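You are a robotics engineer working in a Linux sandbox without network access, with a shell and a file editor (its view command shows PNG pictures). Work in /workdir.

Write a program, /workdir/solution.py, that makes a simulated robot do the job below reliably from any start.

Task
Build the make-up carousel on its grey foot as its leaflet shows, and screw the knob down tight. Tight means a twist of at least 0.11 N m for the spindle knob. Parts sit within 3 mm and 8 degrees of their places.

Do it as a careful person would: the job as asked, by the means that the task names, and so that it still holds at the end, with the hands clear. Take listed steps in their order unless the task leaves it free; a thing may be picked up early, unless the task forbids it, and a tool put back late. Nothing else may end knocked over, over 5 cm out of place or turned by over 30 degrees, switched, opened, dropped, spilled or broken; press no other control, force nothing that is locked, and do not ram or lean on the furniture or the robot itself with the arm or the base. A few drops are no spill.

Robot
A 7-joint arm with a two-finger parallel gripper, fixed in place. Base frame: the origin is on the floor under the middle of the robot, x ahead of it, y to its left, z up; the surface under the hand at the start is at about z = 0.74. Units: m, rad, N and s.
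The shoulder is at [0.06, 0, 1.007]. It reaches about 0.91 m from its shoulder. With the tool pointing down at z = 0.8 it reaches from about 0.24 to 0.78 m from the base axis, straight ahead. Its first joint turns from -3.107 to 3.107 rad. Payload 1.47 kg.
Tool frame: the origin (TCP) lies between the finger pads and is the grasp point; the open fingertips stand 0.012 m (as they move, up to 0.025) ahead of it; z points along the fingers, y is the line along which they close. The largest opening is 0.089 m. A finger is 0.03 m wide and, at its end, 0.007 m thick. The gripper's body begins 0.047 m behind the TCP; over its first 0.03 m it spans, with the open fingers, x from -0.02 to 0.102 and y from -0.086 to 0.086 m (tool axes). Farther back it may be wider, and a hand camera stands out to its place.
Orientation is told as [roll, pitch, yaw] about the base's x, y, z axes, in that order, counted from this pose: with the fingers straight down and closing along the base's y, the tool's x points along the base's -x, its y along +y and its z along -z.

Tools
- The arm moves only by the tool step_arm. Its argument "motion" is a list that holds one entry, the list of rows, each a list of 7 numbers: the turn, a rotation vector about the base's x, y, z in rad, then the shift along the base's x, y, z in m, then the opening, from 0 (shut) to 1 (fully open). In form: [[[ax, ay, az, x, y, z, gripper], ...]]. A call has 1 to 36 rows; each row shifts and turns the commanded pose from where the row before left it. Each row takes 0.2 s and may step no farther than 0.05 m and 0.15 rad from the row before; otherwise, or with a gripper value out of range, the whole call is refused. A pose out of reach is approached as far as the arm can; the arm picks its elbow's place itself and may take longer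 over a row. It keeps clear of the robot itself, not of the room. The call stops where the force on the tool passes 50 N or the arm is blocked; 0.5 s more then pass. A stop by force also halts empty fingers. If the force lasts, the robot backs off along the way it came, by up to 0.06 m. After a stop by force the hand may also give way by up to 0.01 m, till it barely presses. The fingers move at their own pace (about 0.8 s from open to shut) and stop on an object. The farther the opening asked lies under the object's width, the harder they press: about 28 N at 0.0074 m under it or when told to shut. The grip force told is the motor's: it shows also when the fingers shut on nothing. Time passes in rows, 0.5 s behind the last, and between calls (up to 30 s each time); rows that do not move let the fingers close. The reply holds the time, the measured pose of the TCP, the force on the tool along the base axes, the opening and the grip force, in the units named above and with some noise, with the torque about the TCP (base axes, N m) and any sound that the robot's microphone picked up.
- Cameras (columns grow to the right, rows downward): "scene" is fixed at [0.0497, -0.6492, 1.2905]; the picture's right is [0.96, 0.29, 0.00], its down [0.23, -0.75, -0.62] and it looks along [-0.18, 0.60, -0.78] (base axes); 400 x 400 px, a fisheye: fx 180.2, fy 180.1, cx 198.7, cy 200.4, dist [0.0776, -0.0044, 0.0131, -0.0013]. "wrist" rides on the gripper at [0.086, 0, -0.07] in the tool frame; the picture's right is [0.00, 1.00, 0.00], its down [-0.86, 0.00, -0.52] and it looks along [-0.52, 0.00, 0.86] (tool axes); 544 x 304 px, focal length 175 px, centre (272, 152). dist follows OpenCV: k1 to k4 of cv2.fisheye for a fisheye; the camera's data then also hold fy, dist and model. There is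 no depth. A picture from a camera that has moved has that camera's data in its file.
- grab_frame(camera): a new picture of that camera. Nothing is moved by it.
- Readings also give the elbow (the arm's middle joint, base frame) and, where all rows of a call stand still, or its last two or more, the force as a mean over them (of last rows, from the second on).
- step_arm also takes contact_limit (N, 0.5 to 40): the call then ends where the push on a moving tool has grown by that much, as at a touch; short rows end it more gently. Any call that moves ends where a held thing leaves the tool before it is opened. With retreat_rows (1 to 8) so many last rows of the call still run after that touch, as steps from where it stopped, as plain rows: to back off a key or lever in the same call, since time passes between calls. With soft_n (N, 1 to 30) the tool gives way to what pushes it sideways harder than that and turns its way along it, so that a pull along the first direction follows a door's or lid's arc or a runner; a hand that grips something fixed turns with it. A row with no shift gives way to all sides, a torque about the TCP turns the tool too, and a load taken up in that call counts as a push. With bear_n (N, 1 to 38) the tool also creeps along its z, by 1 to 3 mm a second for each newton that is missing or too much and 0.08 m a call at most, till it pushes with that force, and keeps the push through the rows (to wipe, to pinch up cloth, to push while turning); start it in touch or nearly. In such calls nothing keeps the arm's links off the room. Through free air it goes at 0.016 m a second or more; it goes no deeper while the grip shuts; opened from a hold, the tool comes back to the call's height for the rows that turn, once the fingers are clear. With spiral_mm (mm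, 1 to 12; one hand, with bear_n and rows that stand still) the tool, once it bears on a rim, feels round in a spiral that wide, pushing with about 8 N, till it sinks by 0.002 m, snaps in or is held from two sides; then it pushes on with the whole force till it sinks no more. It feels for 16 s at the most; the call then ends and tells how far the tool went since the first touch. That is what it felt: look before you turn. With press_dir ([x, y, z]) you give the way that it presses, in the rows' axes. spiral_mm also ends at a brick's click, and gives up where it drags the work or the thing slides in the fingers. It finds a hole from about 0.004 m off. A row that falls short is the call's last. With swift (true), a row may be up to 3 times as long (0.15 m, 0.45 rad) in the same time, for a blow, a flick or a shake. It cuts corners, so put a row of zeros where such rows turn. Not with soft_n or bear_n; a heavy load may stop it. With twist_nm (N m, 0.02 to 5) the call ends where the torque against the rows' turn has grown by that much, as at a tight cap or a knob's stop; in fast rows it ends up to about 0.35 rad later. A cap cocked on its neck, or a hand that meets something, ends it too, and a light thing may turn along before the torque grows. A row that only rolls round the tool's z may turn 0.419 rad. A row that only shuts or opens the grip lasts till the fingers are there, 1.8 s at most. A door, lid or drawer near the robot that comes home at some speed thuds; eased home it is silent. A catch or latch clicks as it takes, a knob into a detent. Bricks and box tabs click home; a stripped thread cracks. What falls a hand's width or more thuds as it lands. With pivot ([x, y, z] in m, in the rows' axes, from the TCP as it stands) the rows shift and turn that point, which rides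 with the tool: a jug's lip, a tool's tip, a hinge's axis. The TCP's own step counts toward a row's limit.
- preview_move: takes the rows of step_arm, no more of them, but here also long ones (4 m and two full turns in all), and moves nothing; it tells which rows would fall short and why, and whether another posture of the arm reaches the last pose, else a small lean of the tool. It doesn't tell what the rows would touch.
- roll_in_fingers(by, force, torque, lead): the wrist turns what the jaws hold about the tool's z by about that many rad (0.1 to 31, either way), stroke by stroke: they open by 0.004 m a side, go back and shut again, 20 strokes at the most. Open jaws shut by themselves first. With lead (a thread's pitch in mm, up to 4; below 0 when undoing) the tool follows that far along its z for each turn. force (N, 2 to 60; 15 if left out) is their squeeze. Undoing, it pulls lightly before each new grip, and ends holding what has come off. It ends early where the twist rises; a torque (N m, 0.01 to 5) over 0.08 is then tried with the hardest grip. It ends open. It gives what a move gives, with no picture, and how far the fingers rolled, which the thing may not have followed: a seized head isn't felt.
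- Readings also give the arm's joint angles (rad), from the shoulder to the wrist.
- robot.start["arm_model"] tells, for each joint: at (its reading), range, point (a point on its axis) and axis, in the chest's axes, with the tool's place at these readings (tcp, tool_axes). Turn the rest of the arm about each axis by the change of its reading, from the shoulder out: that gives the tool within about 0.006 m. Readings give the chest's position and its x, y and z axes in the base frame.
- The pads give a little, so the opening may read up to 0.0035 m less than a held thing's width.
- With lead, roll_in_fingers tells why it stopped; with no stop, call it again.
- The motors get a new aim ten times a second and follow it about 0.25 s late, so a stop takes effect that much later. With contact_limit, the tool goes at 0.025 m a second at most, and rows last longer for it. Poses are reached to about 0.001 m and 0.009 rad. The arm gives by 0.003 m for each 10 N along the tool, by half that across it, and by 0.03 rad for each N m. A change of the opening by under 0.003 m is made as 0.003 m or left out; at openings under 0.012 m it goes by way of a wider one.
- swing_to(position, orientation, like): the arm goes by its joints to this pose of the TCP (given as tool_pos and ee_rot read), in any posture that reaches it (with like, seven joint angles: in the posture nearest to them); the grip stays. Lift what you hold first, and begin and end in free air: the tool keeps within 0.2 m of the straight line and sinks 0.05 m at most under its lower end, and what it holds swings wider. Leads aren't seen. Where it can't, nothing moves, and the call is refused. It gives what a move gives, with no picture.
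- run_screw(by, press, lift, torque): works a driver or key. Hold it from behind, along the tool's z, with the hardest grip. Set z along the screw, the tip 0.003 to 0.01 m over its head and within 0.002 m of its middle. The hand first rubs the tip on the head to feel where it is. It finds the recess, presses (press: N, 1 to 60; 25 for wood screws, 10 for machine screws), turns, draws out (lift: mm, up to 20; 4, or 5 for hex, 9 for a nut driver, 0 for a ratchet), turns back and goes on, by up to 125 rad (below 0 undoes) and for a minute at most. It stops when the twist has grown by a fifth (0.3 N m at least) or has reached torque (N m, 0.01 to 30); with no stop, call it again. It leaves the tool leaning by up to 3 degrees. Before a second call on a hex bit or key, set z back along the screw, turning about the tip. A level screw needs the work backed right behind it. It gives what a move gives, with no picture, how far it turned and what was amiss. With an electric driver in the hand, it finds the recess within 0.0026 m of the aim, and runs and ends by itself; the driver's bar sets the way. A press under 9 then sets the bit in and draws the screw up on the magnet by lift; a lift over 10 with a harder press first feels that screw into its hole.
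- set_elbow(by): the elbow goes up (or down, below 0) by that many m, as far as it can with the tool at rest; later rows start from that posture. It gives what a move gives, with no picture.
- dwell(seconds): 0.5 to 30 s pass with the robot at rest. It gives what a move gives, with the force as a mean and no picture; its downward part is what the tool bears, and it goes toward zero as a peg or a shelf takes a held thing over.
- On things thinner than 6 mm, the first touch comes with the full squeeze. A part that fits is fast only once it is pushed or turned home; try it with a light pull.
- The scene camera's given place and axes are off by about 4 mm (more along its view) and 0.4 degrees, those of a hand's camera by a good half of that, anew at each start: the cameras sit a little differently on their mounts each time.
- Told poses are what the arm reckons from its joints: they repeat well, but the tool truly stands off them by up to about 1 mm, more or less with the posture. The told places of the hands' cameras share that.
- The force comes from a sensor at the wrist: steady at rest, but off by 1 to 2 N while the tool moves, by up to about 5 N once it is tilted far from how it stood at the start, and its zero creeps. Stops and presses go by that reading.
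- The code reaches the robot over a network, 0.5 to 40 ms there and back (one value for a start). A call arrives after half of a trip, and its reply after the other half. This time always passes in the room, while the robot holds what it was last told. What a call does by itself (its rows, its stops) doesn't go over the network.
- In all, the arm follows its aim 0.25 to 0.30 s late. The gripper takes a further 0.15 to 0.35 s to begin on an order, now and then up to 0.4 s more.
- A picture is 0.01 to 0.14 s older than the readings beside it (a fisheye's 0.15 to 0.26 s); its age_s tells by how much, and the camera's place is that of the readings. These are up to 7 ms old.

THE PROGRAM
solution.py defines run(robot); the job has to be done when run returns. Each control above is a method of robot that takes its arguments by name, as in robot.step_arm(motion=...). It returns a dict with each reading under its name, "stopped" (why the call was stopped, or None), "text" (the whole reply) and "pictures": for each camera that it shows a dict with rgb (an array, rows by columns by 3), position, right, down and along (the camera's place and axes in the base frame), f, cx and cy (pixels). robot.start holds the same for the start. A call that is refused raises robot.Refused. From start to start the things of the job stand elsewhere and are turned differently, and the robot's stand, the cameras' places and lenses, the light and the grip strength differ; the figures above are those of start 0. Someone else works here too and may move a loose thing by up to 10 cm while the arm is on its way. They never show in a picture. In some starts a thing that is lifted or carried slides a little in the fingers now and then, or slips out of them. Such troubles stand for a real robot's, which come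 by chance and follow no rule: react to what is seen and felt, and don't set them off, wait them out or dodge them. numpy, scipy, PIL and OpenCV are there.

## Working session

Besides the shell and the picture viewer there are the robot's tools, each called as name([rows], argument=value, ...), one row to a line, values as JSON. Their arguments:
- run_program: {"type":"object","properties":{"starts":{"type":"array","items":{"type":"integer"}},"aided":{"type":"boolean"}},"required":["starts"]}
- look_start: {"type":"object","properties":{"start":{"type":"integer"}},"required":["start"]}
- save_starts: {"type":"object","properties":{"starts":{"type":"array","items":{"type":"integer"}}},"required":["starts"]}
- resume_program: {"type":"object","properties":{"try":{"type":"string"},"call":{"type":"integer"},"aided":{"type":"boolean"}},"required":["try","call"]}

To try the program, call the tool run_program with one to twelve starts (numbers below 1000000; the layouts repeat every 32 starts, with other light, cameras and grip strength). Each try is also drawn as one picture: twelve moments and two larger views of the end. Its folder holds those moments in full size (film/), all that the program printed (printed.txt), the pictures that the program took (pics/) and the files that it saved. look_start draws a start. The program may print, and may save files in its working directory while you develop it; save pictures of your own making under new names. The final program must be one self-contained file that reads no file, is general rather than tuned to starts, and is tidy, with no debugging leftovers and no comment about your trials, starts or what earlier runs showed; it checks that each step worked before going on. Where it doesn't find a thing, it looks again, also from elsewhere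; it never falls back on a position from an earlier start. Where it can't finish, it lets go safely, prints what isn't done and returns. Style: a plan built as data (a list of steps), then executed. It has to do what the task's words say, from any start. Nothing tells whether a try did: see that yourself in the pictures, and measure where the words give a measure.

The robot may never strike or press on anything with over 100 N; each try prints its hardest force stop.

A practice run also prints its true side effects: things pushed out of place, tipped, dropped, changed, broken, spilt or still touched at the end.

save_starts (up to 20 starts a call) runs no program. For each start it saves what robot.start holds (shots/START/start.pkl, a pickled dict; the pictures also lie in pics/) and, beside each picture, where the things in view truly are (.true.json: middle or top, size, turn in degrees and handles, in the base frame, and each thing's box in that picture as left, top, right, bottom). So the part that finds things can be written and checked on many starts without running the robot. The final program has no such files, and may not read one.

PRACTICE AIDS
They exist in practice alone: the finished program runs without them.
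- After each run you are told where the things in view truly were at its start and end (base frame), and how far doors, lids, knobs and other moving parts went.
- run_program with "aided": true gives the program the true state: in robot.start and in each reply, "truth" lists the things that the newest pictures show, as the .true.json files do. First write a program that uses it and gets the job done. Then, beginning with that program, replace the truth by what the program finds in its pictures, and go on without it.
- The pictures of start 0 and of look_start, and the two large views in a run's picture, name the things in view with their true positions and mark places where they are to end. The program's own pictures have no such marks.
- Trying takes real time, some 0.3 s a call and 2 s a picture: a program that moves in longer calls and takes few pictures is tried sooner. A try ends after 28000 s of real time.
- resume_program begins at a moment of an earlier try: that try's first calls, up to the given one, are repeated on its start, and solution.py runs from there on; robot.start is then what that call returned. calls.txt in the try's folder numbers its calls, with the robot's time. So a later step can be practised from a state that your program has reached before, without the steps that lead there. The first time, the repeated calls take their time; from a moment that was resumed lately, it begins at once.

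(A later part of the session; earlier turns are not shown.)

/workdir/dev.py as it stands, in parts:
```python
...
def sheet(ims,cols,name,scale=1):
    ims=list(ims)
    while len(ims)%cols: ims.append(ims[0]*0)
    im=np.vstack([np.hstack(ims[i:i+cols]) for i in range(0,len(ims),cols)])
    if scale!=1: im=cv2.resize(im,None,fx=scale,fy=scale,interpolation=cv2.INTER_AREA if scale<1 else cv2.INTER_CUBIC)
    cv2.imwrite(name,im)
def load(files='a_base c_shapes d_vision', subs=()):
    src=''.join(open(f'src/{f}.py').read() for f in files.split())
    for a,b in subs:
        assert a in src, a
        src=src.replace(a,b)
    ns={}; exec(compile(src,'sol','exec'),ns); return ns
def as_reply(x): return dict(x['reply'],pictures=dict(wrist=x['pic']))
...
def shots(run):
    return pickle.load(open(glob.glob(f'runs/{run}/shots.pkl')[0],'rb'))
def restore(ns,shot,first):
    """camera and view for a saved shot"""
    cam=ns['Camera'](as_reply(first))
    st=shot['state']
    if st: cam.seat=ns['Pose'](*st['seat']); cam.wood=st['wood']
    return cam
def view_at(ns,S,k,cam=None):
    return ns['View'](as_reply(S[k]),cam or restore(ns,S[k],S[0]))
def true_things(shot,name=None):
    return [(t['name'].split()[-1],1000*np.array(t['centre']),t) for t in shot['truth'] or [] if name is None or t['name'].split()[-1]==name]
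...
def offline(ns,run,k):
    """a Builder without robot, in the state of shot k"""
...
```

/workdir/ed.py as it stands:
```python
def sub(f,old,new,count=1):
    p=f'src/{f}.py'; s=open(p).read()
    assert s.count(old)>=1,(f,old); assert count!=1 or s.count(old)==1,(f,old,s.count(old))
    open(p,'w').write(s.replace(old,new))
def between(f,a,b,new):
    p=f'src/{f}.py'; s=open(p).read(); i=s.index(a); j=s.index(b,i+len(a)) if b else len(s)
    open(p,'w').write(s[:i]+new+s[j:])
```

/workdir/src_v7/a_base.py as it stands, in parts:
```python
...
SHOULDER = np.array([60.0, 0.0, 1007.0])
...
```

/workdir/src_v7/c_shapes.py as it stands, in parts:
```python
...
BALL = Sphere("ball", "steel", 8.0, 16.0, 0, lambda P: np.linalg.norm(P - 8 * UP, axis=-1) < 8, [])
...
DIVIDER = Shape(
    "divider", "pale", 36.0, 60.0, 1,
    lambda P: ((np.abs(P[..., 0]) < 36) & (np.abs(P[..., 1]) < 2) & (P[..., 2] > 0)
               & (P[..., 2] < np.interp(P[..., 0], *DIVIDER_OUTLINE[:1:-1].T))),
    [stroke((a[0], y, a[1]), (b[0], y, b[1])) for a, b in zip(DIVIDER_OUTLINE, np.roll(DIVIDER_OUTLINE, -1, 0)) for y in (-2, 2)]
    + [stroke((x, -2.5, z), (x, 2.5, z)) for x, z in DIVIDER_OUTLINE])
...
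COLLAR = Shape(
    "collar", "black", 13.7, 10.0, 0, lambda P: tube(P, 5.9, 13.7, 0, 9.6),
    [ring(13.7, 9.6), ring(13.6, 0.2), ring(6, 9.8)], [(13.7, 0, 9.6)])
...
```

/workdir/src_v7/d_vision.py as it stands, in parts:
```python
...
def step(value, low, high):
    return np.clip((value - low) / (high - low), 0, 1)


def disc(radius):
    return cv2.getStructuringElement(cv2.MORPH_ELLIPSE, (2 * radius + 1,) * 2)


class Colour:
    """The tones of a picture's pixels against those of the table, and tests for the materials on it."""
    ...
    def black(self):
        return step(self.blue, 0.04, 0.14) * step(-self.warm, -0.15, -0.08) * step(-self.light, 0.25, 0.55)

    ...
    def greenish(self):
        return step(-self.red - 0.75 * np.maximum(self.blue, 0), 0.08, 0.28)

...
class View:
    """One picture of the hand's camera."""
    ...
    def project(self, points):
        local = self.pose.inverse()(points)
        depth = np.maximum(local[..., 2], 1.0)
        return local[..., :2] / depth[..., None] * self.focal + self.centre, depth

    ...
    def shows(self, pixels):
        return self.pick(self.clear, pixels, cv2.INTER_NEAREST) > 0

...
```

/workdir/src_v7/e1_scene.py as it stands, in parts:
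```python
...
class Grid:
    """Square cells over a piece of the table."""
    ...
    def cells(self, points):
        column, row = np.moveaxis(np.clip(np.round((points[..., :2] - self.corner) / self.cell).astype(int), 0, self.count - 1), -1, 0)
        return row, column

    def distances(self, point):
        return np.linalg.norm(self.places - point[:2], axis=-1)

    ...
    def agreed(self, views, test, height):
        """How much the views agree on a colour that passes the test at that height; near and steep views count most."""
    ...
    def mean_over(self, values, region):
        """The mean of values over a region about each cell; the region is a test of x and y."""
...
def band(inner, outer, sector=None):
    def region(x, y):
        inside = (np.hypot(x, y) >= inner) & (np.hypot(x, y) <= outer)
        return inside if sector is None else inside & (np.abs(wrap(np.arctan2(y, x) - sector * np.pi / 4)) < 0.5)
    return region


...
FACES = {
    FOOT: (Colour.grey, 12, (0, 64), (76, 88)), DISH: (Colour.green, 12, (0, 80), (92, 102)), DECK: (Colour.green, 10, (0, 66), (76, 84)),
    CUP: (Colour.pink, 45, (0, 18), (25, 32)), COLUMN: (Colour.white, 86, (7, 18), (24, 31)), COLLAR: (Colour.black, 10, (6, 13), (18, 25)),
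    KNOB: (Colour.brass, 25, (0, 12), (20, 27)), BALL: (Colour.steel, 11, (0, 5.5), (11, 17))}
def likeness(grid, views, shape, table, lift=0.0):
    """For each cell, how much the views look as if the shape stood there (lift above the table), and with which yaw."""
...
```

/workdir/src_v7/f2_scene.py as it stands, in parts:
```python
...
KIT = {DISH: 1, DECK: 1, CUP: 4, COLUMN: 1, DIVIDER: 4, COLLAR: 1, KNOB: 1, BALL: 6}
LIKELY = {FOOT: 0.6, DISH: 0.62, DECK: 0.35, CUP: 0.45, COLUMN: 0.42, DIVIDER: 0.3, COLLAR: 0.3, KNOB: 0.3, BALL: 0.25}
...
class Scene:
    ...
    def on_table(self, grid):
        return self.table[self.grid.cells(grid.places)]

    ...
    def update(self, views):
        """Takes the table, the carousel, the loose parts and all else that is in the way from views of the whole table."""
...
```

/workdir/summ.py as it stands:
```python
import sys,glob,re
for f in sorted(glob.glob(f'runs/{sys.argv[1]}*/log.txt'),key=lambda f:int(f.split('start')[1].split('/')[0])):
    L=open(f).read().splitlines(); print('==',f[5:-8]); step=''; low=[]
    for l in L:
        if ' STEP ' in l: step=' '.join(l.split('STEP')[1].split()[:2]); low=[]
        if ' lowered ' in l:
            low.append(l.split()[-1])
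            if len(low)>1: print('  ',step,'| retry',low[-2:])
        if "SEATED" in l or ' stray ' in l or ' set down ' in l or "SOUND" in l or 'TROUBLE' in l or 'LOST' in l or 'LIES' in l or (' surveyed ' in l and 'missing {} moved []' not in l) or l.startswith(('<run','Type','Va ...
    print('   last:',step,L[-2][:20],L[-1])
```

```bash
cd /workdir && python summ.py 046 | cut -c1-150
```

```text
== 046_start320
   make room | [121 #18 c68] set down collar [ 378. -574.  740.] | err [-195. -455.    0.] mytilt 0 yaw 0 tilt 0
   dish over | [377 #50 c232] TROUBLE the dish is not where it was || []
   dish over | [421 #56 c259] stray dish [289.81  21.38 740.  ] 0.66 [295.56 -34.68 743.  ] | err [-1.2 -1.6  0. ] mytilt 0 yaw 0 tilt 0
   divider 1 | [657 #88 c416] SEATED divider 3  | err [-1.5 -0.7 -0. ] mytilt 0 yaw -1 tilt 0
   cup 1 | retry ['14.90', '15.20']
   cup 1 | retry ['15.20', '7.40']
   cup 4 | retry ['14.90', '15.00']
   cup 4 | retry ['15.00', '7.60']
   last: cup 4 [1414 #153 c786] car cpu 88
== 046_start321
   find the | [45 #12 c38] surveyed missing {'collar': 1} moved [] carousel [ 476.95 -125.03  740.  ]
   find the | [96 #23 c71] surveyed missing {'collar': 1} moved [] carousel [ 477.45 -125.94  740.  ]
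   divider 1 | [515 #71 c329] TROUBLE stopped in row 3: the held thing left the tool; the commanded pose is now the measured one || ['stopped in row 3
   divider 1 | [515 #72 c330] LOST divider [19.84  0.07 59.76] [ 494.9 -284.8  843.4] 
   divider 1 | [558 #78 c357] stray divider [ 504.84 -285.16  751.03] 0.37 [ 514.77 -292.98  758.  ] | err [-0.3 -1.2 -0.5] mytilt 11 yaw 0 tilt 11
   divider 1 | [579 #81 c369] stray divider [ 526.47 -337.42  749.19] 0.14 [ 534.77 -348.98  743.  ] | err [  9.4  -2.3 -24.7] mytilt 88 yaw 176 tilt 
   divider 1 | [600 #84 c381] stray divider [ 744.55 -248.24  949.34] 0.04 [ 682.77 -284.98  903.  ] | err [228.    7.8 177.8] mytilt 72 yaw -174 tilt
   divider 1 | [638 #95 c415] surveyed missing {'collar': 1} moved [] carousel [ 476.77 -125.31  740.  ]
   divider 1 | [678 #98 c429] stray collar [ 664.4  -532.68  776.56] 0.07 [ 660.77 -529.31  763.  ]
   divider 1 | [699 #101 c441] stray collar [ 680.79 -517.78  777.47] 0.24 [ 700.77 -529.31  758.  ]
   divider 1 | [722 #104 c455] stray collar [ 491.99 -390.13  775.52] 0.06 [ 496.77 -385.31  763.  ]
   divider 4 | [936 #125 c578] set down divider [ 380. -466.  740.] | err [-131. -182.  -11.] mytilt 0 yaw -61 tilt 11
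   divider 4 | [955 #128 c592] TROUBLE stopped in row 11: the held thing left the tool; the commanded pose is now the measured one || ['stopped in row
   divider 4 | [955 #129 c593] LOST divider [ 0.03 -0.2  60.4 ] [ 436.2 -319.4  873.3] 
   divider 4 | [1000 #135 c620] stray divider [ 425.21 -371.26  740.  ] 0.37 [ 428.32 -367.32  778.  ] | err [ 0.2 -0.3  0. ] mytilt 0 yaw -0 tilt 0
   divider 4 | [1038 #146 c654] surveyed missing {'collar': 1} moved [] carousel [ 476.99 -125.51  740.  ]
   divider 4 | [1095 #149 c672] stray collar [ 682.34 -530.22  760.05] 0.24 [ 704.99 -525.51  758.  ]
   divider 4 | [1118 #152 c685] stray collar [ 666.74 -529.43  787.65] 0.08 [ 660.99 -529.51  773.  ]
   divider 4 | [1142 #155 c698] stray collar [ 723.37 -520.74  775.57] 0.06 [ 740.99 -525.51  758.  ]
   collar over | [1262 #167 c769] TROUBLE no collar is to be seen || ['stops so far: 1']
   cup 3 | retry ['14.90', '7.20']
   last: cup 4 [1820 #216 c1005] ca cpu 155
== 046_start322
   make room | [124 #18 c71] set down knob [496. -60. 740.] | err [-175.  -553.    -0.5] mytilt 0 yaw 0 tilt 0
   deck onto | [742 #90 c480] UNSEATED deck 1  | err [-3.8 -1.1 -4. ] mytilt 0 yaw -3 tilt 13
   deck onto | [766 #93 c493] UNSEATED deck 3  | err [-3.8 -1.1 -4. ] mytilt 0 yaw -3 tilt 13
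   deck onto | [766 #93 c493] TROUBLE the deck is not in its seat || []
   deck onto | [788 #96 c508] UNSEATED deck 3  | err [-3.8 -0.7 -4. ] mytilt 0 yaw -3 tilt 13
   deck onto | [825 #99 c521] stray deck [523.57 416.44 860.66] 0.64 [533.21 359.93 858.  ] | err [ 0.3 -0.3 -0.5] mytilt 13 yaw -0 tilt 13
   deck onto | [924 #113 c574] set down deck [ 452. -204.  740.] | err [ -73. -620. -121.] mytilt 0 yaw -7 tilt 13
   deck onto | retry ['-1.40', '-0.30']
   last: cup 4 [1458 #156 c800] car cpu 128
== 046_start323
   ball 1 | [132 #20 c78] UNSEATED ball 1  | err [ 0.2  0.6 -0. ] mytilt 0 yaw 0 tilt 55
   ball 1 | [150 #23 c90] SEATED ball 3  | err [ 0.2  0.6 -0. ] mytilt 0 yaw 0 tilt 55
   divider 3 | [661 #81 c415] SEATED divider 3  | err [ 0.7 -0.2 -0. ] mytilt 0 yaw -1 tilt 0
   last: cup 4 [1247 #130 c677] car cpu 79
== 046_start324
   ball 4 | [249 #35 c157] UNSEATED ball 1  | err [-38.  -28.5  -0. ] mytilt 0 yaw 0 tilt 3
   ball 4 | [270 #38 c170] SEATED ball 3  | err [-38.  -28.5  -0. ] mytilt 0 yaw 0 tilt 3
   divider 1 | retry ['19.60', '19.70']
   divider 1 | retry ['19.70', '103.90']
   divider 1 | retry ['103.90', '1.00']
   divider 4 | [784 #90 c504] SEATED divider 3  | err [-0.8  0.1 -0. ] mytilt 0 yaw -0 tilt 0
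   cup 3 | retry ['12.10', '7.70']
   last: cup 4 [1327 #134 c741] car cpu 80
== 046_start325
   ball 4 | [243 #35 c158] UNSEATED ball 1  | err [ 0.  -0.7 -0. ] mytilt 0 yaw 0 tilt 3
   ball 4 | [264 #38 c170] SEATED ball 3  | err [ 0.  -0.7 -0. ] mytilt 0 yaw 0 tilt 3
   divider 2 | [584 #75 c374] SEATED divider 3  | err [-0.3 -0.1 -0. ] mytilt 0 yaw -0 tilt 0
   divider 3 | [668 #84 c426] SEATED divider 3  | err [ 0.5 -0.8 -0. ] mytilt 0 yaw -1 tilt 0
   last: cup 4 [1232 #133 c680] car cpu 82
== 046_start326
   cup 2 | retry ['14.80', '7.10']
   last: cup 4 [1202 #125 c653] car cpu 79
== 046_start327
   ball 5 | [294 #40 c183] UNSEATED ball 1  | err [ 1.2  0.5 -0. ] mytilt 0 yaw 0 tilt 15
   ball 5 | [314 #43 c195] SEATED ball 3  | err [ 1.2  0.5 -0. ] mytilt 0 yaw 0 tilt 15
   cup 2 | retry ['11.80', '11.80']
   cup 2 | retry ['11.80', '7.00']
   cup 4 | retry ['12.30', '11.40']
   cup 4 | retry ['11.40', '7.20']
   last: cup 4 [1297 #131 c700] car cpu 81
== 046_start328
   make room | [124 #18 c69] set down column [584. 258. 740.] | err [ 164.  -412.     0.5] mytilt 0 yaw 31 tilt 0
   ball 4 | [293 #38 c178] UNSEATED ball 1  | err [-12.3 -46.2  -0. ] mytilt 0 yaw 0 tilt 45
   ball 4 | [315 #41 c192] SEATED ball 3  | err [-12.3 -46.2  -0. ] mytilt 0 yaw 0 tilt 45
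   ball 5 | [351 #46 c218] UNSEATED ball 1  | err [ 21.5 -80.2  -0. ] mytilt 0 yaw 0 tilt 45
   ball 5 | [373 #49 c231] SEATED ball 3  | err [ 21.5 -80.2  -0. ] mytilt 0 yaw 0 tilt 45
   cup 1 | retry ['13.50', '7.70']
   cup 4 | retry ['11.70', '7.80']
   last: cup 4 [1313 #135 c728] car cpu 81
== 046_start329
   divider 3 | [638 #78 c400] UNSEATED divider 3  | err [  7.8   3.8 -11. ] mytilt 0 yaw -1 tilt 23
   divider 3 | [638 #78 c400] TROUBLE the divider is not in its seat || []
   divider 3 | [660 #81 c415] UNSEATED divider 3  | err [  7.6   3.5 -11. ] mytilt 0 yaw -1 tilt 23
   divider 3 | [660 #81 c415] UNSEATED divider 3  | err [-15.8 -62.7  -0. ] mytilt 0 yaw -91 tilt 0
   divider 3 | [711 #92 c449] surveyed missing {'divider': 1} moved [] carousel [229.99 514.11 740.  ]
   divider 3 | [749 #95 c461] UNSEATED divider 3  | err [  7.4   3.7 -11. ] mytilt 0 yaw -1 tilt 23
   divider 3 | [749 #95 c461] UNSEATED divider 3  | err [-16.  -62.7  -0. ] mytilt 0 yaw -91 tilt 0
   divider 3 | [783 #98 c473] stray divider [366.72 744.59 902.03] 0.13 [357.89 749.75 868.  ] | err [ 81.2 228.6  86.4] mytilt 117 yaw -141 tilt 0
   divider 3 | [805 #101 c485] stray divider [354.03 670.72 775.23] 0.22 [337.89 673.75 753.  ] | err [ 55.2 137.1 -26. ] mytilt 89 yaw 50 tilt 0
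   divider 3 | [825 #104 c497] stray divider [173.31 480.23 784.47] 0.50 [169.89 481.75 818.  ] | err [-0.2 -0.8 -0.7] mytilt 22 yaw -0 tilt 23
   divider 3 | [861 #107 c514] set down divider [ 14. 384. 740.] | err [-169. -103.  -43.] mytilt 0 yaw 149 tilt 23
   divider 3 | retry ['16.70', '0.60']
   cup 3 | retry ['15.00', '14.90']
   cup 3 | retry ['14.90', '13.80']
   cup 3 | retry ['13.80', '7.40']
   last: cup 4 [1528 #165 c833] car cpu 133
== 046_start330
   make room | [126 #18 c71] set down cup [598. 396. 740.] | err [  72.  -286.     0.5] mytilt 0 yaw 0 tilt 0
   cup 1 | retry ['12.30', '6.90']
   cup 3 | [1198 #118 c637] TROUBLE the cup is not where it was || []
   cup 3 | [1238 #124 c663] stray cup [ 80.78 398.78 740.  ] 0.71 [ 82.47 394.51 758.  ] | err [-0.2 -0.2  0.5] mytilt 0 yaw 0 tilt 0
   last: cup 4 [1393 #147 c749] car cpu 114
== 046_start331
   ball 1 | [132 #20 c83] UNSEATED ball 1  | err [-1.5  0.2 -0. ] mytilt 0 yaw 0 tilt 3
   ball 1 | [152 #23 c96] SEATED ball 3  | err [-1.5  0.2 -0. ] mytilt 0 yaw 0 tilt 3
   divider 1 | [479 #63 c313] set down divider [622. 208. 740.] | err [   4. -187.   -5.] mytilt 0 yaw -30 tilt 0
   divider 1 | [495 #66 c326] TROUBLE stopped in row 6: the held thing left the tool; the commanded pose is now the measured one || ['stopped in row 6
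   divider 1 | [495 #67 c327] LOST divider [-9.76  0.09 62.53] [597.2 269.7 859.3] 
   divider 1 | [542 #73 c356] stray divider [595.57 231.02 742.4 ] 0.39 [582.88 254.68 743.  ] | err [-0.7 -0.3  0.5] mytilt 90 yaw 0 tilt 90
   divider 1 | [564 #76 c369] stray divider [639.47 388.89 759.77] 0.09 [590.88 402.68 743.  ] | err [  0.2  15.  -15.2] mytilt 90 yaw 0 tilt 0
   divider 1 | [587 #79 c382] stray divider [638.28 390.75 754.95] 0.06 [638.88 434.68 743.  ] | err [ -2.8  14.8 -17.8] mytilt 86 yaw 6 tilt 0
   divider 1 | [670 #93 c433] set down divider [672. 142. 740.] | err [  80. -119.   28.] mytilt 0 yaw 7 tilt 90
   divider 2 | [764 #102 c488] set down divider [672. 142. 740.] | err [  80. -119.   28.] mytilt 0 yaw 7 tilt 90
   divider 4 | [918 #117 c579] set down divider [622. 208. 740.] | err [ 30. -53.  28.] mytilt 0 yaw 7 tilt 90
   divider 4 | [1004 #126 c631] SEATED divider 3  | err [-0.2  0.2 -0. ] mytilt 0 yaw -0 tilt 0
   knob onto | [1134 #141 c711] set down knob [616. 270. 740.] | err [ 184.  -190.    -0.5] mytilt 0 yaw 0 tilt 0
   last: cup 4 [1549 #172 c873] car cpu 97
```

```bash
cd /workdir && grep -A12 "STEP collar" runs/046_start321/log.txt | cut -c1-200; grep -B14 -A3 "UNSEATED deck 1" runs/046_start322/log.txt | cut -c1-170; grep -B24 "UNSEATED divider 3  | err \[  7.8" runs/046_start329/log.txt | cut -c1-170; cat dev.py show.py
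```

```text
[1262 #167 c769] STEP collar over the spindle
[1262 #167 c769] TROUBLE no collar is to be seen || ['stops so far: 1']
[1302 #178 c805] surveyed missing {} moved [] carousel [ 476.71 -125.7   740.  ] r[-0.0, -0.0, 0.574]
[1337 #179 c809] sight collar [237.84 -61.4  740.  ] r[-0.0, -0.0, 0.0] 0.48 | err [-0.2 -0.4 -0. ] mytilt 0 yaw 0 tilt 0
[1339 #180 c811] sight collar [237.97 -61.28 740.  ] r[-0.0, -0.0, -0.001] 0.45 | err [-0.  -0.3 -0. ] mytilt 0 yaw 0 tilt 0
[1345 #181 c815] gripped collar [-0.22 -0.04 26.7 ] r[3.114, -0.408, -0.003] 0.31 | err [ 0.2  0.5 -0. ] mytilt 0 yaw 0 tilt 0
[1346 #181 c816] seat cost 1.02
   refused swing_to [ 0.24 -0.06  0.84] it found no way there; nothing moved
[1356 #182 c821] hold collar [-0.22 -0.04 26.7 ] r[3.114, -0.408, -0.003] -0.50 0.31 0.31 | err [ 0.2 -0.4 -0.3] mytilt 0 yaw 0 tilt 0
[1356 #182 c821] carousel [ 476.55 -125.57  740.  ] r[-0.0, -0.0, 0.575] 0.55 | err [-0.4 -0.6  0.5] mytilt 0 yaw -0 tilt 0
[1360 #183 c824] hold collar [-0.22 -0.04 26.7 ] r[3.114, -0.408, -0.003] 0.00 0.28 0.28 | err [ 0.4 -0.6  0.2] mytilt 0 yaw 0 tilt 0
[1366 #183 c827]   level 14 True 14.50 [0.01 0.14 0.1 ] [0.09, -0.02, 0.02]
[1369 #183 c829]   level -1.00 True -0.40 [-0.02  0.02  0.81] [0.13, 0.0, 0.02]
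[694 #84 c446] STEP deck onto the column
[701 #85 c450] sight deck [641.71 607.06 740.  ] r[0.0, 0.0, 0.03] 0.62 | err [ 0.7  0.1 -0. ] mytilt 0 yaw -0 tilt 0
[703 #86 c452] sight deck [641.6  607.06 740.  ] r[0.0, 0.0, 0.031] 0.70 | err [ 0.6  0.1 -0. ] mytilt 0 yaw -0 tilt 0
[708 #87 c456] gripped deck [-14.59  67.14  33.41] r[2.387, 1.319, 0.777] 0.51 | err [-0.2  0.1  0. ] mytilt 0 yaw -2 tilt 0
[709 #87 c457] seat cost 0.30
[718 #88 c462] hold deck [-23.47  67.2   45.49] r[2.387, 1.319, 0.777] -15.00 0.34 0.15 | err [-1.1 -0.2 -6.1] mytilt 0 yaw -2 tilt 5
[718 #88 c462] carousel [521.16 415.91 740.  ] r[-0.0, -0.0, 1.655] 0.53 | err [ 0.2 -0.1  0.5] mytilt 0 yaw -1 tilt 0
[721 #89 c465] hold deck [-23.47  67.2   45.49] r[2.387, 1.319, 0.777] 0.00 0.35 0.35 | err [-1.1 -0.3 -5.7] mytilt 0 yaw -2 tilt 5
[726 #89 c468]   level 26 True 26.30 [ 0.07  0.18 -0.4 ] [0.05, 0.0, -0.01]
[728 #89 c470]   level 24 True 23.80 [-0.01  0.47 -0.27] [0.01, 0.02, -0.03]
[730 #89 c472]   level 20 True 20.00 [ 0.19  0.06 -0.56] [0.06, 0.01, 0.01]
[734 #89 c474]   level -1.00 True -1.40 [0.01 0.1  0.12] [0.04, 0.03, -0.01]
[734 #89 c474] lowered -1.40
[742 #90 c480] carousel [521.21 415.93 740.  ] r[0.0, -0.0, 1.657] 0.38 | err [ 0.2 -0.1  0.5] mytilt 0 yaw -1 tilt 0
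[742 #90 c480] UNSEATED deck 1  | err [-3.8 -1.1 -4. ] mytilt 0 yaw -3 tilt 13
[766 #93 c493] UNSEATED deck 3  | err [-3.8 -1.1 -4. ] mytilt 0 yaw -3 tilt 13
[766 #93 c493] TROUBLE the deck is not in its seat || []
[788 #96 c508] UNSEATED deck 3  | err [-3.8 -0.7 -4. ] mytilt 0 yaw -3 tilt 13
[513 #66 c324] seat cost 1.10
[521 #67 c328] carousel [230.46 514.55 740.  ] r[0.0, 0.0, 2.121] 0.58 | err [0.5 0.6 0.5] mytilt 0 yaw 1 tilt 0
[531 #68 c334]   level 78.40 True 78.90 [ 0.04 -0.02 -0.12] [0.02, -0.06, 0.03]
[534 #68 c336]   level 63.40 True 64.10 [-0.07  0.21  0.02] [-0.01, -0.03, 0.03]
[538 #68 c338]   level 26 True 26.70 [ 0.1   0.35 -0.25] [-0.02, -0.01, 0.03]
[540 #68 c340]   level 24 True 24.40 [ 0.29  0.33 -0.15] [-0.01, 0.0, 0.03]
[544 #68 c342]   level -1.00 True 0.20 [0.11 0.17 0.39] [-0.01, -0.04, 0.03]
[544 #68 c342] lowered 0.20
[551 #69 c348] carousel [230.27 514.12 740.  ] r[0.0, 0.0, 2.113] 0.57 | err [0.3 0.1 0.5] mytilt 0 yaw 0 tilt 0
[551 #69 c348] STEP divider 3 into its groove
[560 #70 c353] sight divider [503.12 590.91 745.  ] r[-0.0, -0.0, -1.491] 0.27 | err [ 0.1  9.9 -0. ] mytilt 0 yaw 3 tilt 0
[562 #71 c355] sight divider [503.05 591.12 745.  ] r[-0.0, -0.0, -1.508] 0.20 | err [ 0.  10.1 -0. ] mytilt 0 yaw 2 tilt 0
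[569 #72 c359] gripped divider [-19.72  -0.03  62.06] r[0.003, 2.721, 0.001] 0.06 | err [-0.5 10.1  0. ] mytilt 0 yaw 1 tilt 0
[570 #72 c360] seat cost 1.22
[579 #73 c364] carousel [230.05 513.96 740.  ] r[0.0, 0.0, 2.112] 0.43 | err [ 0.1 -0.   0.5] mytilt 0 yaw 0 tilt 0
[589 #74 c370]   level 78.40 True 79.40 [-0.11  0.09 -0.02] [0.08, -0.03, 0.05]
[592 #74 c372]   level 63.40 True 63.30 [-0.08 -0.02  0.09] [0.09, -0.01, 0.05]
[596 #74 c374]   level 26 True 26.80 [-0.04  0.1   0.11] [0.08, -0.02, 0.04]
[598 #74 c376]   level 24 True 24.90 [-0.05 -0.02  0.04] [0.09, -0.03, 0.05]
[601 #74 c378]   level -1.00 False 18.40 [0.2  0.16 2.72] [0.05, 0.07, 0.05]
[604 #74 c380]   level -1.00 False 16.40 [-0.42 -0.27  2.94] [0.05, 0.12, 0.07]
[607 #74 c382]   level -1.00 False 16.70 [-0.47 -0.24  2.01] [0.04, 0.04, 0.03]
[607 #74 c382] lowered 16.70
[615 #75 c388] carousel [230.14 513.94 740.  ] r[0.0, 0.0, 2.102] 0.51 | err [ 0.1 -0.1  0.5] mytilt 0 yaw 1 tilt 0
[638 #78 c400] UNSEATED divider 3  | err [  7.8   3.8 -11. ] mytilt 0 yaw -1 tilt 23
import pickle, glob, json, numpy as np, cv2
def surveys():
    out={}
    for f in sorted(glob.glob('runs/007_start[237]/survey.pkl')+glob.glob('runs/008_*/survey.pkl')):
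        out[int(f.split('start')[1].split('/')[0])]=pickle.load(open(f,'rb'))
    return out
def truth(s,S):
    T={}
    L=[t for x in S for t in x['truth']]
    for c in ['wrist','scene']: L+=json.load(open(f'shots/{s}/pics/000_{c}.true.json'))['things']
    for t in L: T[(t['name'].split()[-1],tuple(t['centre']))]=t
    by={}
    for (n,c),t in T.items(): by.setdefault(n,[]).append(np.r_[np.array(c)*1000,np.radians(t['yaw'])])
    return by
def sheet(ims,cols,name,scale=1):
    ims=list(ims)
    while len(ims)%cols: ims.append(ims[0]*0)
    im=np.vstack([np.hstack(ims[i:i+cols]) for i in range(0,len(ims),cols)])
    if scale!=1: im=cv2.resize(im,None,fx=scale,fy=scale,interpolation=cv2.INTER_AREA if scale<1 else cv2.INTER_CUBIC)
    cv2.imwrite(name,im)
def load(files='a_base c_shapes d_vision', subs=()):
    src=''.join(open(f'src/{f}.py').read() for f in files.split())
    for a,b in subs:
        assert a in src, a
        src=src.replace(a,b)
    ns={}; exec(compile(src,'sol','exec'),ns); return ns
def as_reply(x): return dict(x['reply'],pictures=dict(wrist=x['pic']))
def views_of(ns,S):
    cam=ns['Camera'](as_reply(S[0]))
    for x in S[:8]: cam.learn_wood(x['pic']['rgb'])
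    return cam,[ns['View'](as_reply(x),cam) for x in S]
def overlay(ns,view,bodies,size=440,label='',others=(),pad=14):
    T=ns['traces']([view],[ns['Thing'](s,p) for s,p in bodies],others); U=[view.project(t.points)[0] for t in T]
    col=np.concatenate([t.sides.sum(0) for t in T]) if T else [0,0]
    u=np.vstack(U) if U else np.array([[200,100.],[340,240]])
    lo=u.min(0);hi=u.max(0);c=(lo+hi)/2;k=(size-20)/((hi-lo).max()+pad)
    M=np.array([[k,0,size/2-k*c[0]],[0,k,size/2-k*c[1]]]); im=cv2.warpAffine(view.rgb[...,::-1],M,(size,size),flags=cv2.INTER_CUBIC)
    for x,q in zip((u-c)*k+size/2,col): cv2.circle(im,tuple(np.round(x*8).astype(int)),9,[(0,0,0),(0,0,255),(255,0,0)][q],-1,cv2.LINE_AA,3)
    cv2.putText(im,label,(5,15),0,.5,(0,0,255)); return im

def shots(run):
    return pickle.load(open(glob.glob(f'runs/{run}/shots.pkl')[0],'rb'))
def restore(ns,shot,first):
    """camera and view for a saved shot"""
    cam=ns['Camera'](as_reply(first))
    st=shot['state']
    if st: cam.seat=ns['Pose'](*st['seat']); cam.wood=st['wood']
    return cam
def view_at(ns,S,k,cam=None):
    return ns['View'](as_reply(S[k]),cam or restore(ns,S[k],S[0]))
def true_things(shot,name=None):
    return [(t['name'].split()[-1],1000*np.array(t['centre']),t) for t in shot['truth'] or [] if name is None or t['name'].split()[-1]==name]
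def true_bodies(ns,shot):
    """upright true things as (shape,pose)"""
    out=[]; SH={ns[n].name:ns[n] for n in 'FOOT BALL DISH COLUMN DIVIDER DECK COLLAR KNOB CUP'.split()}
    for n,c,t in true_things(shot):
        if n in SH and (t['tilt']<3 or n=='ball'):
            s=SH[n]; z=c[2]-s.height/2
            if abs(z-740)<1.2: z=740
            out.append((s,ns['standing'](c,np.radians(t['yaw'])*(s.order>0),z)))
    return out
def splat(ns,v,bodies):
    depth=np.full(v.rgb.shape[:2],1e4,np.float32); lab=np.full(depth.shape,-1)
    for i,(s,p) in enumerate(bodies):
        u,d=v.project(p(s.cloud)); u=np.round(u).astype(int); ok=(u[:,0]>=0)&(u[:,0]<544)&(u[:,1]>=0)&(u[:,1]<304)&(d>20)
        if not ok.any(): continue
        D=np.full(depth.shape,1e4,np.float32); np.minimum.at(D,(u[ok,1],u[ok,0]),d[ok])
        k=int(2*175/np.median(d[ok])*1.3)+2; D=cv2.morphologyEx(D,cv2.MORPH_OPEN,np.ones((k|1,k|1),np.uint8))
        lab[D<depth]=i; depth=np.minimum(depth,D)
    return lab

def survey_sets(ns):
    """yields (name, views, truth dict name->list of xyz yaw)"""
    for s,S in surveys().items():
        cam,V=views_of(ns,S[:8]); ns['fit'](V,[],reaches=(7,6,5,4,3,2,1.5),camera_slack=(3,3,3,1e-6,1e-6,1e-6)) if V[0].opening>85 else None
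        yield f'old{s}',V,truth(s,S)
    for f in sorted(glob.glob('runs/02[148]*/shots.pkl')+glob.glob('runs/0[3-9]*/shots.pkl')):
        S=pickle.load(open(f,'rb'))['shots']; ks=[k for k,x in enumerate(S) if 'survey' in x['tag']][:11]
        if len(ks)<11 or not S[ks[0]]['truth'] or f[5:8] in ('020',): continue
        cam=restore(ns,S[-1],S[0]); cam.seat=ns['Pose'](); V=[ns['View'](as_reply(S[k]),cam) for k in ks]
        ns['fit'](V,[],reaches=(7,6,5,4,3,2,1.5),camera_slack=(3,3,3,1e-6,1e-6,1e-6))
        T={}
        for k in ks:
            for n,c,t in true_things(S[k]): T[(n,tuple(np.round(c/4)))]=np.r_[c,np.radians(t['yaw'])]
        by={}
        for (n,_),x in T.items(): by.setdefault(n,[]).append(x)
        del S
        yield f[5:-10],V,by

def saved_surveys(ns,only=None):
    for name,V,C,T in pickle.load(open('data/surveys.pkl','rb')):
        if only and name not in only: continue
        cam=object.__new__(ns['Camera']); cam.mount,cam.seat,cam.wood=ns['Pose'](*C['mount']),ns['Pose'](*C['seat']),C['wood']; out=[]
        for x in V:
            tool=ns['Pose'](*x['tool']); c=tool@cam.mount
            pic=dict(rgb=x['rgb'],f=x['focal'],cx=x['centre'][0]+.5,cy=x['centre'][1]+.5,position=c.p/1000,right=c.R[:,0],down=c.R[:,1],along=c.R[:,2])
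            out.append(ns['View'](dict(pictures=dict(wrist=pic),opening=x['opening']/1000,tool_pos=tool.p/1000,ee_rot=[0,0,0]),cam))
        yield name,out,T

class Fake:
    class Refused(Exception): pass
def offline(ns,run,k):
    """a Builder without robot, in the state of shot k"""
    D=shots(run); S=D['shots']; st=S[k]['state']; g=ns
    b=object.__new__(g['Builder']); b.scene=s=g['Scene'](); b.camera=restore(ns,S[k],S[0])
    names={x.name:x for x in [*g['KIT'],g['FOOT']]}; T=lambda x:g['Thing'](names[x[0]],g['Pose'](*x[1]))
    s.carousel,s.built,s.loose,b.held=g['Pose'](*st['carousel']),[T(x) for x in st['built']],[T(x) for x in st['loose']],st['held'] and T(st['held'])
    _,ground,table,corner=[m for m in D['maps'] if m[0]<=k+1][-1]
    s.grid=g['Grid'](corner+720,720,2.0); s.ground,s.table=ground.astype(np.float32),table.astype(np.float32); s.fixtures=np.min([m[1] for m in D["maps"] if m[0]<=k+1],0).astype(np.float32)
    return b,S
ALL='a_base b_arm c_shapes d_vision e1_scene e2_locate f1_grasp f2_scene g_build'
import dev,sys,numpy as np,cv2
S=dev.shots(sys.argv[1])['shots']; ks=[int(k) for k in sys.argv[2:]]; ims=[]
for k in ks:
    im=S[k]['pic']['rgb'][...,::-1].copy(); cv2.putText(im,str(k),(3,14),0,.5,(0,0,255)); ims.append(im)
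dev.sheet(ims,min(3,len(ims)) if len(ims)!=4 else 2,'v/a.png',1 if len(ims)>4 else 1.4)
```

```bash
cd /workdir && cat > t45.py <<'E'
import dev,numpy as np,cv2,sys
ns=dev.load(dev.ALL); globals().update({k:v for k,v in ns.items() if not k.startswith('__')})
np.set_printoptions(suppress=True,precision=2,linewidth=200)
run='046_start321'; P=np.array([238,-61.,740])
b,S=dev.offline(ns,run,180); D=dev.shots(run)
ims=[]
for m in D['maps']:
    k=m[0]; V=[dev.view_at(ns,S,j) for j in range(k-11,k)]
    s=b.scene; s.grid=Grid(m[3]+720,720,2.0); s.table=m[2].astype(np.float32); g=Grid(P,150,2.5); t=s.on_table(g)
    sc,_=likeness(g,V,COLLAR,t); c=g.cells(P)
    face=g.agreed(V,Colour.black,10); wood=g.agreed(V,Colour.wood,0)*t; about=band(20,50)
    print(k,'score %.2f'%sc[g.distances(P)<6].max(),'table',t[c],'%.2f'%g.mean_over(t,band(0,9))[c],'face %.2f'%g.mean_over(face,band(6,13))[c],'open %.2f'%(g.mean_over(wood,about)/(g.mean_over(t,about)+.01))[c],'views',sum(v.shows(v.project(P[None])[0]).all() for v in V))
    im=np.dstack([t,face,wood]); ims.append(np.uint8(255*np.clip(im,0,1)))
dev.sheet(ims,5,'v/b.png',2)
V=[dev.view_at(ns,S,j) for j in range(2,13)]; ims=[]
for v in V:
    u=v.project(P[None])[0][0]; im=v.rgb[...,::-1].copy(); cv2.circle(im,tuple(np.int32(u)),14,(0,0,255)); 
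    if 0<u[0]<544 and 0<u[1]<304: ims.append(im)
dev.sheet(ims[:6],3,'v/a.png')
E
python t45.py
```

```text
13 score 0.30 table 1.0 1.00 face 0.29 open 0.90 views 5
24 score 0.29 table 1.0 1.00 face 0.29 open 0.91 views 5
96 score 0.26 table 1.0 1.00 face 0.26 open 0.90 views 5
147 score 0.26 table 1.0 1.00 face 0.26 open 0.91 views 5
179 score 0.30 table 1.0 1.00 face 0.30 open 0.91 views 5
```

View /workdir/v/a.png

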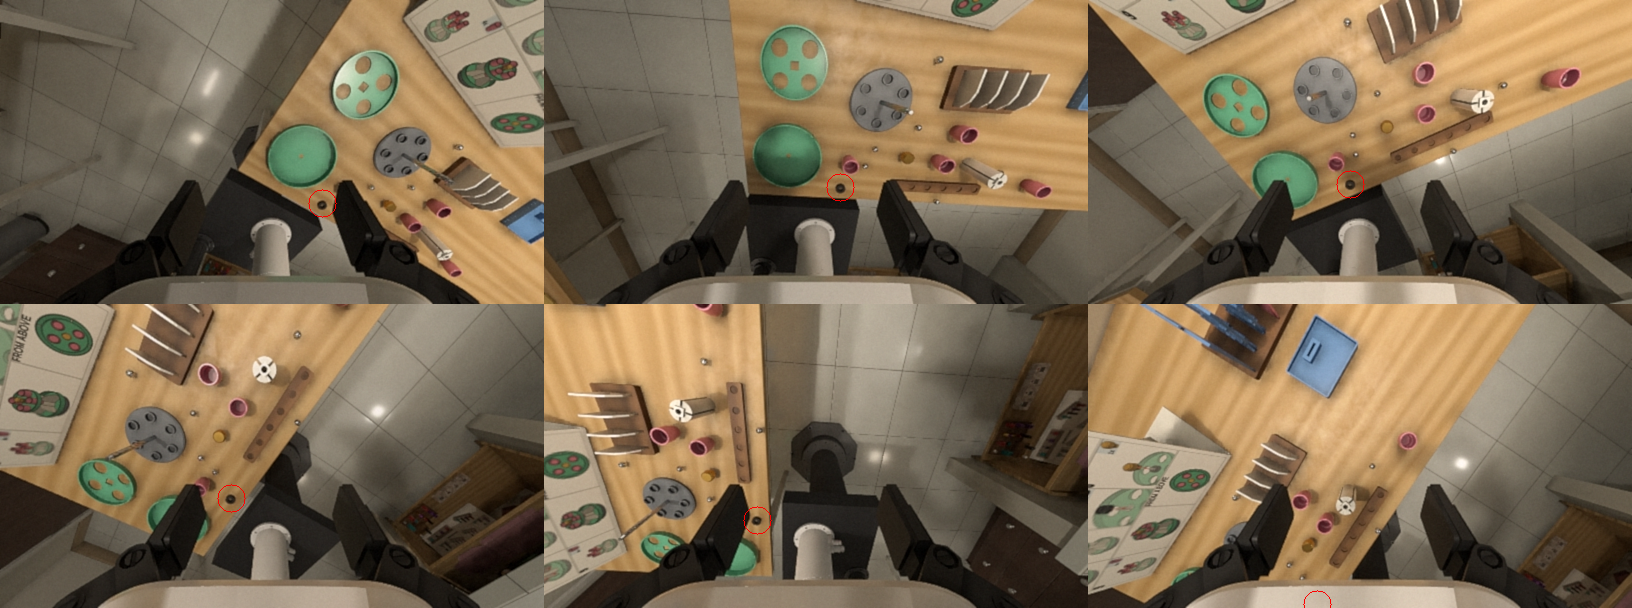

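```bash
cd /workdir && cat > t46.py <<'E'
# cache first surveys of full runs with the truth of all parts
import dev,numpy as np,glob,pickle,os
ns=dev.load(dev.ALL)
for f in sorted(glob.glob('runs/04[2-9]*/shots.pkl')+glob.glob('runs/0[5-9]*/shots.pkl')+glob.glob('runs/03[179]*/shots.pkl')):
    name=f[5:-10]; out=f'data/sv_{name}.pkl'
    if os.path.exists(out): continue
    D=pickle.load(open(f,'rb')); S=D['shots']
    if not D.get('maps') or not S[1]['truth']: continue
    k=D['maps'][0][0]
    if k>20: continue
    T={}
    for j in range(k-11,len(S)):
        for n,c,t in dev.true_things(S[j]):
            if j<k: T[(n,tuple(np.round(c/4)))]=np.r_[c,np.radians(t['yaw'])]
            elif n in('collar','knob','column') and not any(a[0]==n for a in T): T[(n,0)]=np.r_[c,0]
    by={}
    for (n,_),x in T.items(): by.setdefault(n,[]).append(x)
    pickle.dump(dict(first=S[0],S=S[k-11:k],state=S[k]['state'],truth=by,map=D['maps'][0]),open(out,'wb'))
E
python t46.py; ls data/sv_* | wc -l; du -sh data runs; cat > t47.py <<'E'
import dev,numpy as np,glob,pickle,sys,cv2
ns=dev.load(dev.ALL); globals().update({k:v for k,v in ns.items() if not k.startswith('__')})
def sets():
    for f in sorted(glob.glob('data/sv_*.pkl')):
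        d=pickle.load(open(f,'rb')); cam=dev.restore(ns,dict(state=d['state']),d['first'])
        yield f[8:-4],[View(dev.as_reply(x),cam) for x in d['S']],d
def b2(s): return np.maximum(s.black(), step(-s.light,0.6,1.1)*step(-s.warm,-0.15,-0.08)*step(s.blue,-0.08,0.02)*(1-s.greenish()))
def b3(s): return step(s.blue,-0.02,0.08)*step(-s.warm,-0.15,-0.08)*step(-s.light,0.25,0.55)
def b4(s): return step(s.blue,0.0,0.1)*step(-s.warm,-0.2,-0.1)*step(-s.light,0.25,0.55)
if __name__=='__main__':
  for name,V,d in sets():
    if 'collar' not in d['truth']: continue
    P=d['truth']['collar'][0]; m=d['map']; G=Grid(m[3]+720,720,2.0); g=Grid(m[3]+720,720,2.5); t=m[2].astype(np.float32)[G.cells(g.places)]
    free=(g.distances(SHOULDER)<930)*(cv2.erode(m[1].astype(np.float32),disc(6))<200)[G.cells(g.places)]
    for n,xs in d['truth'].items():
        R=dict(foot=70,dish=85,deck=70,cup=19,column=20,divider=25).get(n)
        for x in xs if R else (): free=free*(g.distances(x)>R+10)
    out=[]
    for test in (Colour.black,b2,b3,b4):
        FACES[COLLAR]=(test,)+FACES[COLLAR][1:]; sc=likeness(g,V,COLLAR,t)[0]
        out.append('%.2f/%.2f'%(sc[g.distances(P)<8].max(),(sc*free)[g.distances(P)>25].max()))
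    print(name,*out)
E
python t47.py
```

```text
46
439M	data
11G	runs
031_start0 0.65/0.18 0.64/0.18 0.70/0.19 0.69/0.25
031_start10 0.60/0.18 0.58/0.18 0.62/0.25 0.62/0.29
031_start11 0.54/0.17 0.53/0.16 0.57/0.21 0.57/0.28
031_start2 0.64/0.16 0.66/0.16 0.70/0.18 0.69/0.22
031_start4 0.55/0.18 0.55/0.20 0.60/0.21 0.59/0.31
031_start5 0.40/0.16 0.40/0.18 0.43/0.20 0.42/0.26
031_start6 0.56/0.17 0.56/0.17 0.60/0.21 0.59/0.31
031_start7 0.59/0.16 0.58/0.16 0.64/0.21 0.63/0.27
031_start8 0.51/0.18 0.51/0.18 0.55/0.18 0.54/0.17
031_start9 0.62/0.18 0.64/0.18 0.69/0.22 0.67/0.29
037_start1 0.26/0.16 0.62/0.16 0.49/0.25 0.40/0.27
037_start14 0.64/0.17 0.64/0.17 0.71/0.22 0.70/0.29
037_start2 0.64/0.16 0.66/0.16 0.70/0.17 0.69/0.21
037_start22 0.63/0.21 0.63/0.21 0.67/0.23 0.67/0.27
037_start27 0.72/0.20 0.73/0.20 0.75/0.20 0.75/0.26
037_start31 0.74/0.20 0.74/0.20 0.76/0.24 0.76/0.26
037_start7 0.56/0.17 0.55/0.17 0.61/0.21 0.60/0.27
037_start9 0.63/0.19 0.65/0.19 0.69/0.22 0.67/0.29
039_start3 0.64/0.17 0.67/0.17 0.72/0.17 0.70/0.22
039_start9 0.63/0.18 0.65/0.18 0.69/0.22 0.67/0.29
042_start225 0.27/0.18 0.55/0.18 0.51/0.22 0.41/0.27
042_start226 0.69/0.16 0.68/0.16 0.72/0.22 0.72/0.30
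042_start227 0.58/0.17 0.58/0.15 0.68/0.25 0.66/0.29
042_start228 0.56/0.15 0.57/0.15 0.62/0.15 0.60/0.20
042_start231 0.60/0.21 0.60/0.21 0.65/0.22 0.64/0.25
042_start233 0.57/0.17 0.57/0.17 0.63/0.19 0.61/0.24
042_start236 0.60/0.16 0.59/0.16 0.63/0.20 0.63/0.25
042_start238 0.67/0.19 0.67/0.18 0.72/0.21 0.71/0.29
042_start246 0.63/0.20 0.63/0.20 0.69/0.25 0.68/0.27
042_start249 0.69/0.16 0.69/0.17 0.72/0.20 0.71/0.27
042_start251 0.76/0.20 0.76/0.20 0.79/0.20 0.79/0.22
042_start255 0.62/0.19 0.61/0.19 0.65/0.21 0.65/0.23
045_start226 0.70/0.16 0.69/0.16 0.73/0.22 0.73/0.31
045_start256 0.70/0.19 0.70/0.19 0.76/0.24 0.75/0.29
046_start320 0.75/0.18 0.75/0.17 0.80/0.22 0.79/0.29
046_start321 0.29/0.20 0.63/0.20 0.51/0.26 0.41/0.28
046_start322 0.61/0.16 0.62/0.16 0.68/0.18 0.66/0.24
046_start323 0.57/0.14 0.56/0.15 0.65/0.23 0.64/0.24
046_start324 0.57/0.16 0.58/0.16 0.63/0.16 0.61/0.24
046_start325 0.39/0.17 0.39/0.17 0.43/0.18 0.42/0.26
046_start326 0.59/0.19 0.59/0.19 0.62/0.19 0.62/0.28
046_start327 0.62/0.18 0.63/0.18 0.70/0.19 0.68/0.24
046_start328 0.54/0.20 0.53/0.20 0.56/0.22 0.56/0.25
046_start329 0.52/0.17 0.51/0.17 0.57/0.20 0.56/0.27
046_start330 0.60/0.18 0.60/0.18 0.63/0.22 0.63/0.30
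046_start331 0.45/0.20 0.45/0.20 0.48/0.22 0.47/0.27
```

```bash
cd /workdir && df -h . | tail -1; python - <<'E'
from ed import *
sub('d_vision',"return step(self.blue, 0.04, 0.14) * step(-self.warm, -0.15, -0.08) * step(-self.light, 0.25, 0.55)",
"return step(self.blue + 0.12 * step(-self.light, 0.6, 1.1), 0.04, 0.14) * step(-self.warm, -0.15, -0.08) * step(-self.light, 0.25, 0.55)")
E
cat > t48.py <<'E'
from t47 import *
R=dict(foot=70,dish=85,deck=70,cup=19,column=20,divider=25,collar=14,knob=15,ball=8); res={}
for name,V,d in sets():
    m=d['map']; G=Grid(m[3]+720,720,2.0); g=Grid(m[3]+720,720,2.5); t=m[2].astype(np.float32)[G.cells(g.places)]
    free0=(g.distances(SHOULDER)<930)*(cv2.erode(m[1].astype(np.float32),disc(6))<200)[G.cells(g.places)]
    for shape in KIT:
        free=free0
        for n,xs in d['truth'].items():
            for x in xs if n in R else (): free=free*(g.distances(x)>R[n]+max(shape.radius-4,14))
        if shape is BALL:
            pts=[x[1][0] for x in d['state']['loose'] if x[0]=='ball']
            for x in pts: free=free*(g.distances(x)>20)
        else: pts=d['truth'].get(shape.name,[])
        if not len(pts): continue
        sc=likeness(g,V,shape,t)[0]
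        res.setdefault(shape,[]).append((min(sc[g.distances(P)<(25 if shape is DIVIDER else 9)].max() for P in pts),(sc*free).max(),name))
for shape,r in res.items():
    print(shape.name,LIKELY[shape],'low',[(round(a,2),n[4:]) for a,b,n in sorted(r)[:4]],'\n   false',[(round(b,2),n[4:]) for a,b,n in sorted(r,key=lambda x:-x[1])[:3]],'worst gap',[(round(a-b,2),n[4:]) for a,b,n in sorted(r,key=lambda x:x[0]-x[1])[:2]])
E
python t48.py | sed 's/np.float[0-9]*//g'
```

```text
/dev/vda        252G   13G   69G  16% /
dish 0.62 low [((0.79), 'start11'), ((0.81), 'start8'), ((0.82), 'start2'), ((0.82), 'start2')] 
   false [((0.09), 'start6'), ((0.09), 'start9'), ((0.09), 'start9')] worst gap [((0.73), 'start8'), ((0.73), 'start328')]
deck 0.35 low [((0.52), 'start228'), ((0.56), 'start324'), ((0.56), 'start14'), ((0.56), 'start330')] 
   false [((0.11), 'start31'), ((0.11), 'start8'), ((0.11), 'start10')] worst gap [((0.42), 'start228'), ((0.46), 'start324')]
cup 0.45 low [((0.72), 'start329'), ((0.72), 'start2'), ((0.73), 'start2'), ((0.74), 'start330')] 
   false [((0.34), 'start226'), ((0.34), 'start226'), ((0.33), 'start225')] worst gap [((0.4), 'start2'), ((0.4), 'start2')]
column 0.42 low [((0.56), 'start325'), ((0.57), 'start251'), ((0.59), 'start27'), ((0.63), 'start2')] 
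   false [((0.48), 'start11'), ((0.43), 'start331'), ((0.39), 'start226')] worst gap [((0.28), 'start8'), ((0.29), 'start328')]
divider 0.3 low [((0.61), 'start31'), ((0.62), 'start3'), ((0.65), 'start8'), ((0.65), 'start249')] 
   false [((0.45), 'start0'), ((0.41), 'start14'), ((0.37), 'start238')] worst gap [((0.24), 'start14'), ((0.28), 'start238')]
collar 0.3 low [((0.4), 'start325'), ((0.41), 'start5'), ((0.46), 'start331'), ((0.52), 'start8')] 
   false [((0.22), 'start4'), ((0.22), 'start321'), ((0.21), 'start231')] worst gap [((0.21), 'start5'), ((0.23), 'start325')]
knob 0.3 low [((0.56), 'start331'), ((0.61), 'start320'), ((0.61), 'start328'), ((0.62), 'start228')] 
   false [((0.19), 'start27'), ((0.19), 'start322'), ((0.19), 'start251')] worst gap [((0.43), 'start27'), ((0.46), 'start2')]
ball 0.25 low [((0.35), 'start228'), ((0.43), 'start2'), ((0.51), 'start2'), ((0.52), 'start8')] 
   false [((0.34), 'start226'), ((0.34), 'start226'), ((0.32), 'start11')] worst gap [((0.12), 'start228'), ((0.13), 'start2')]
```

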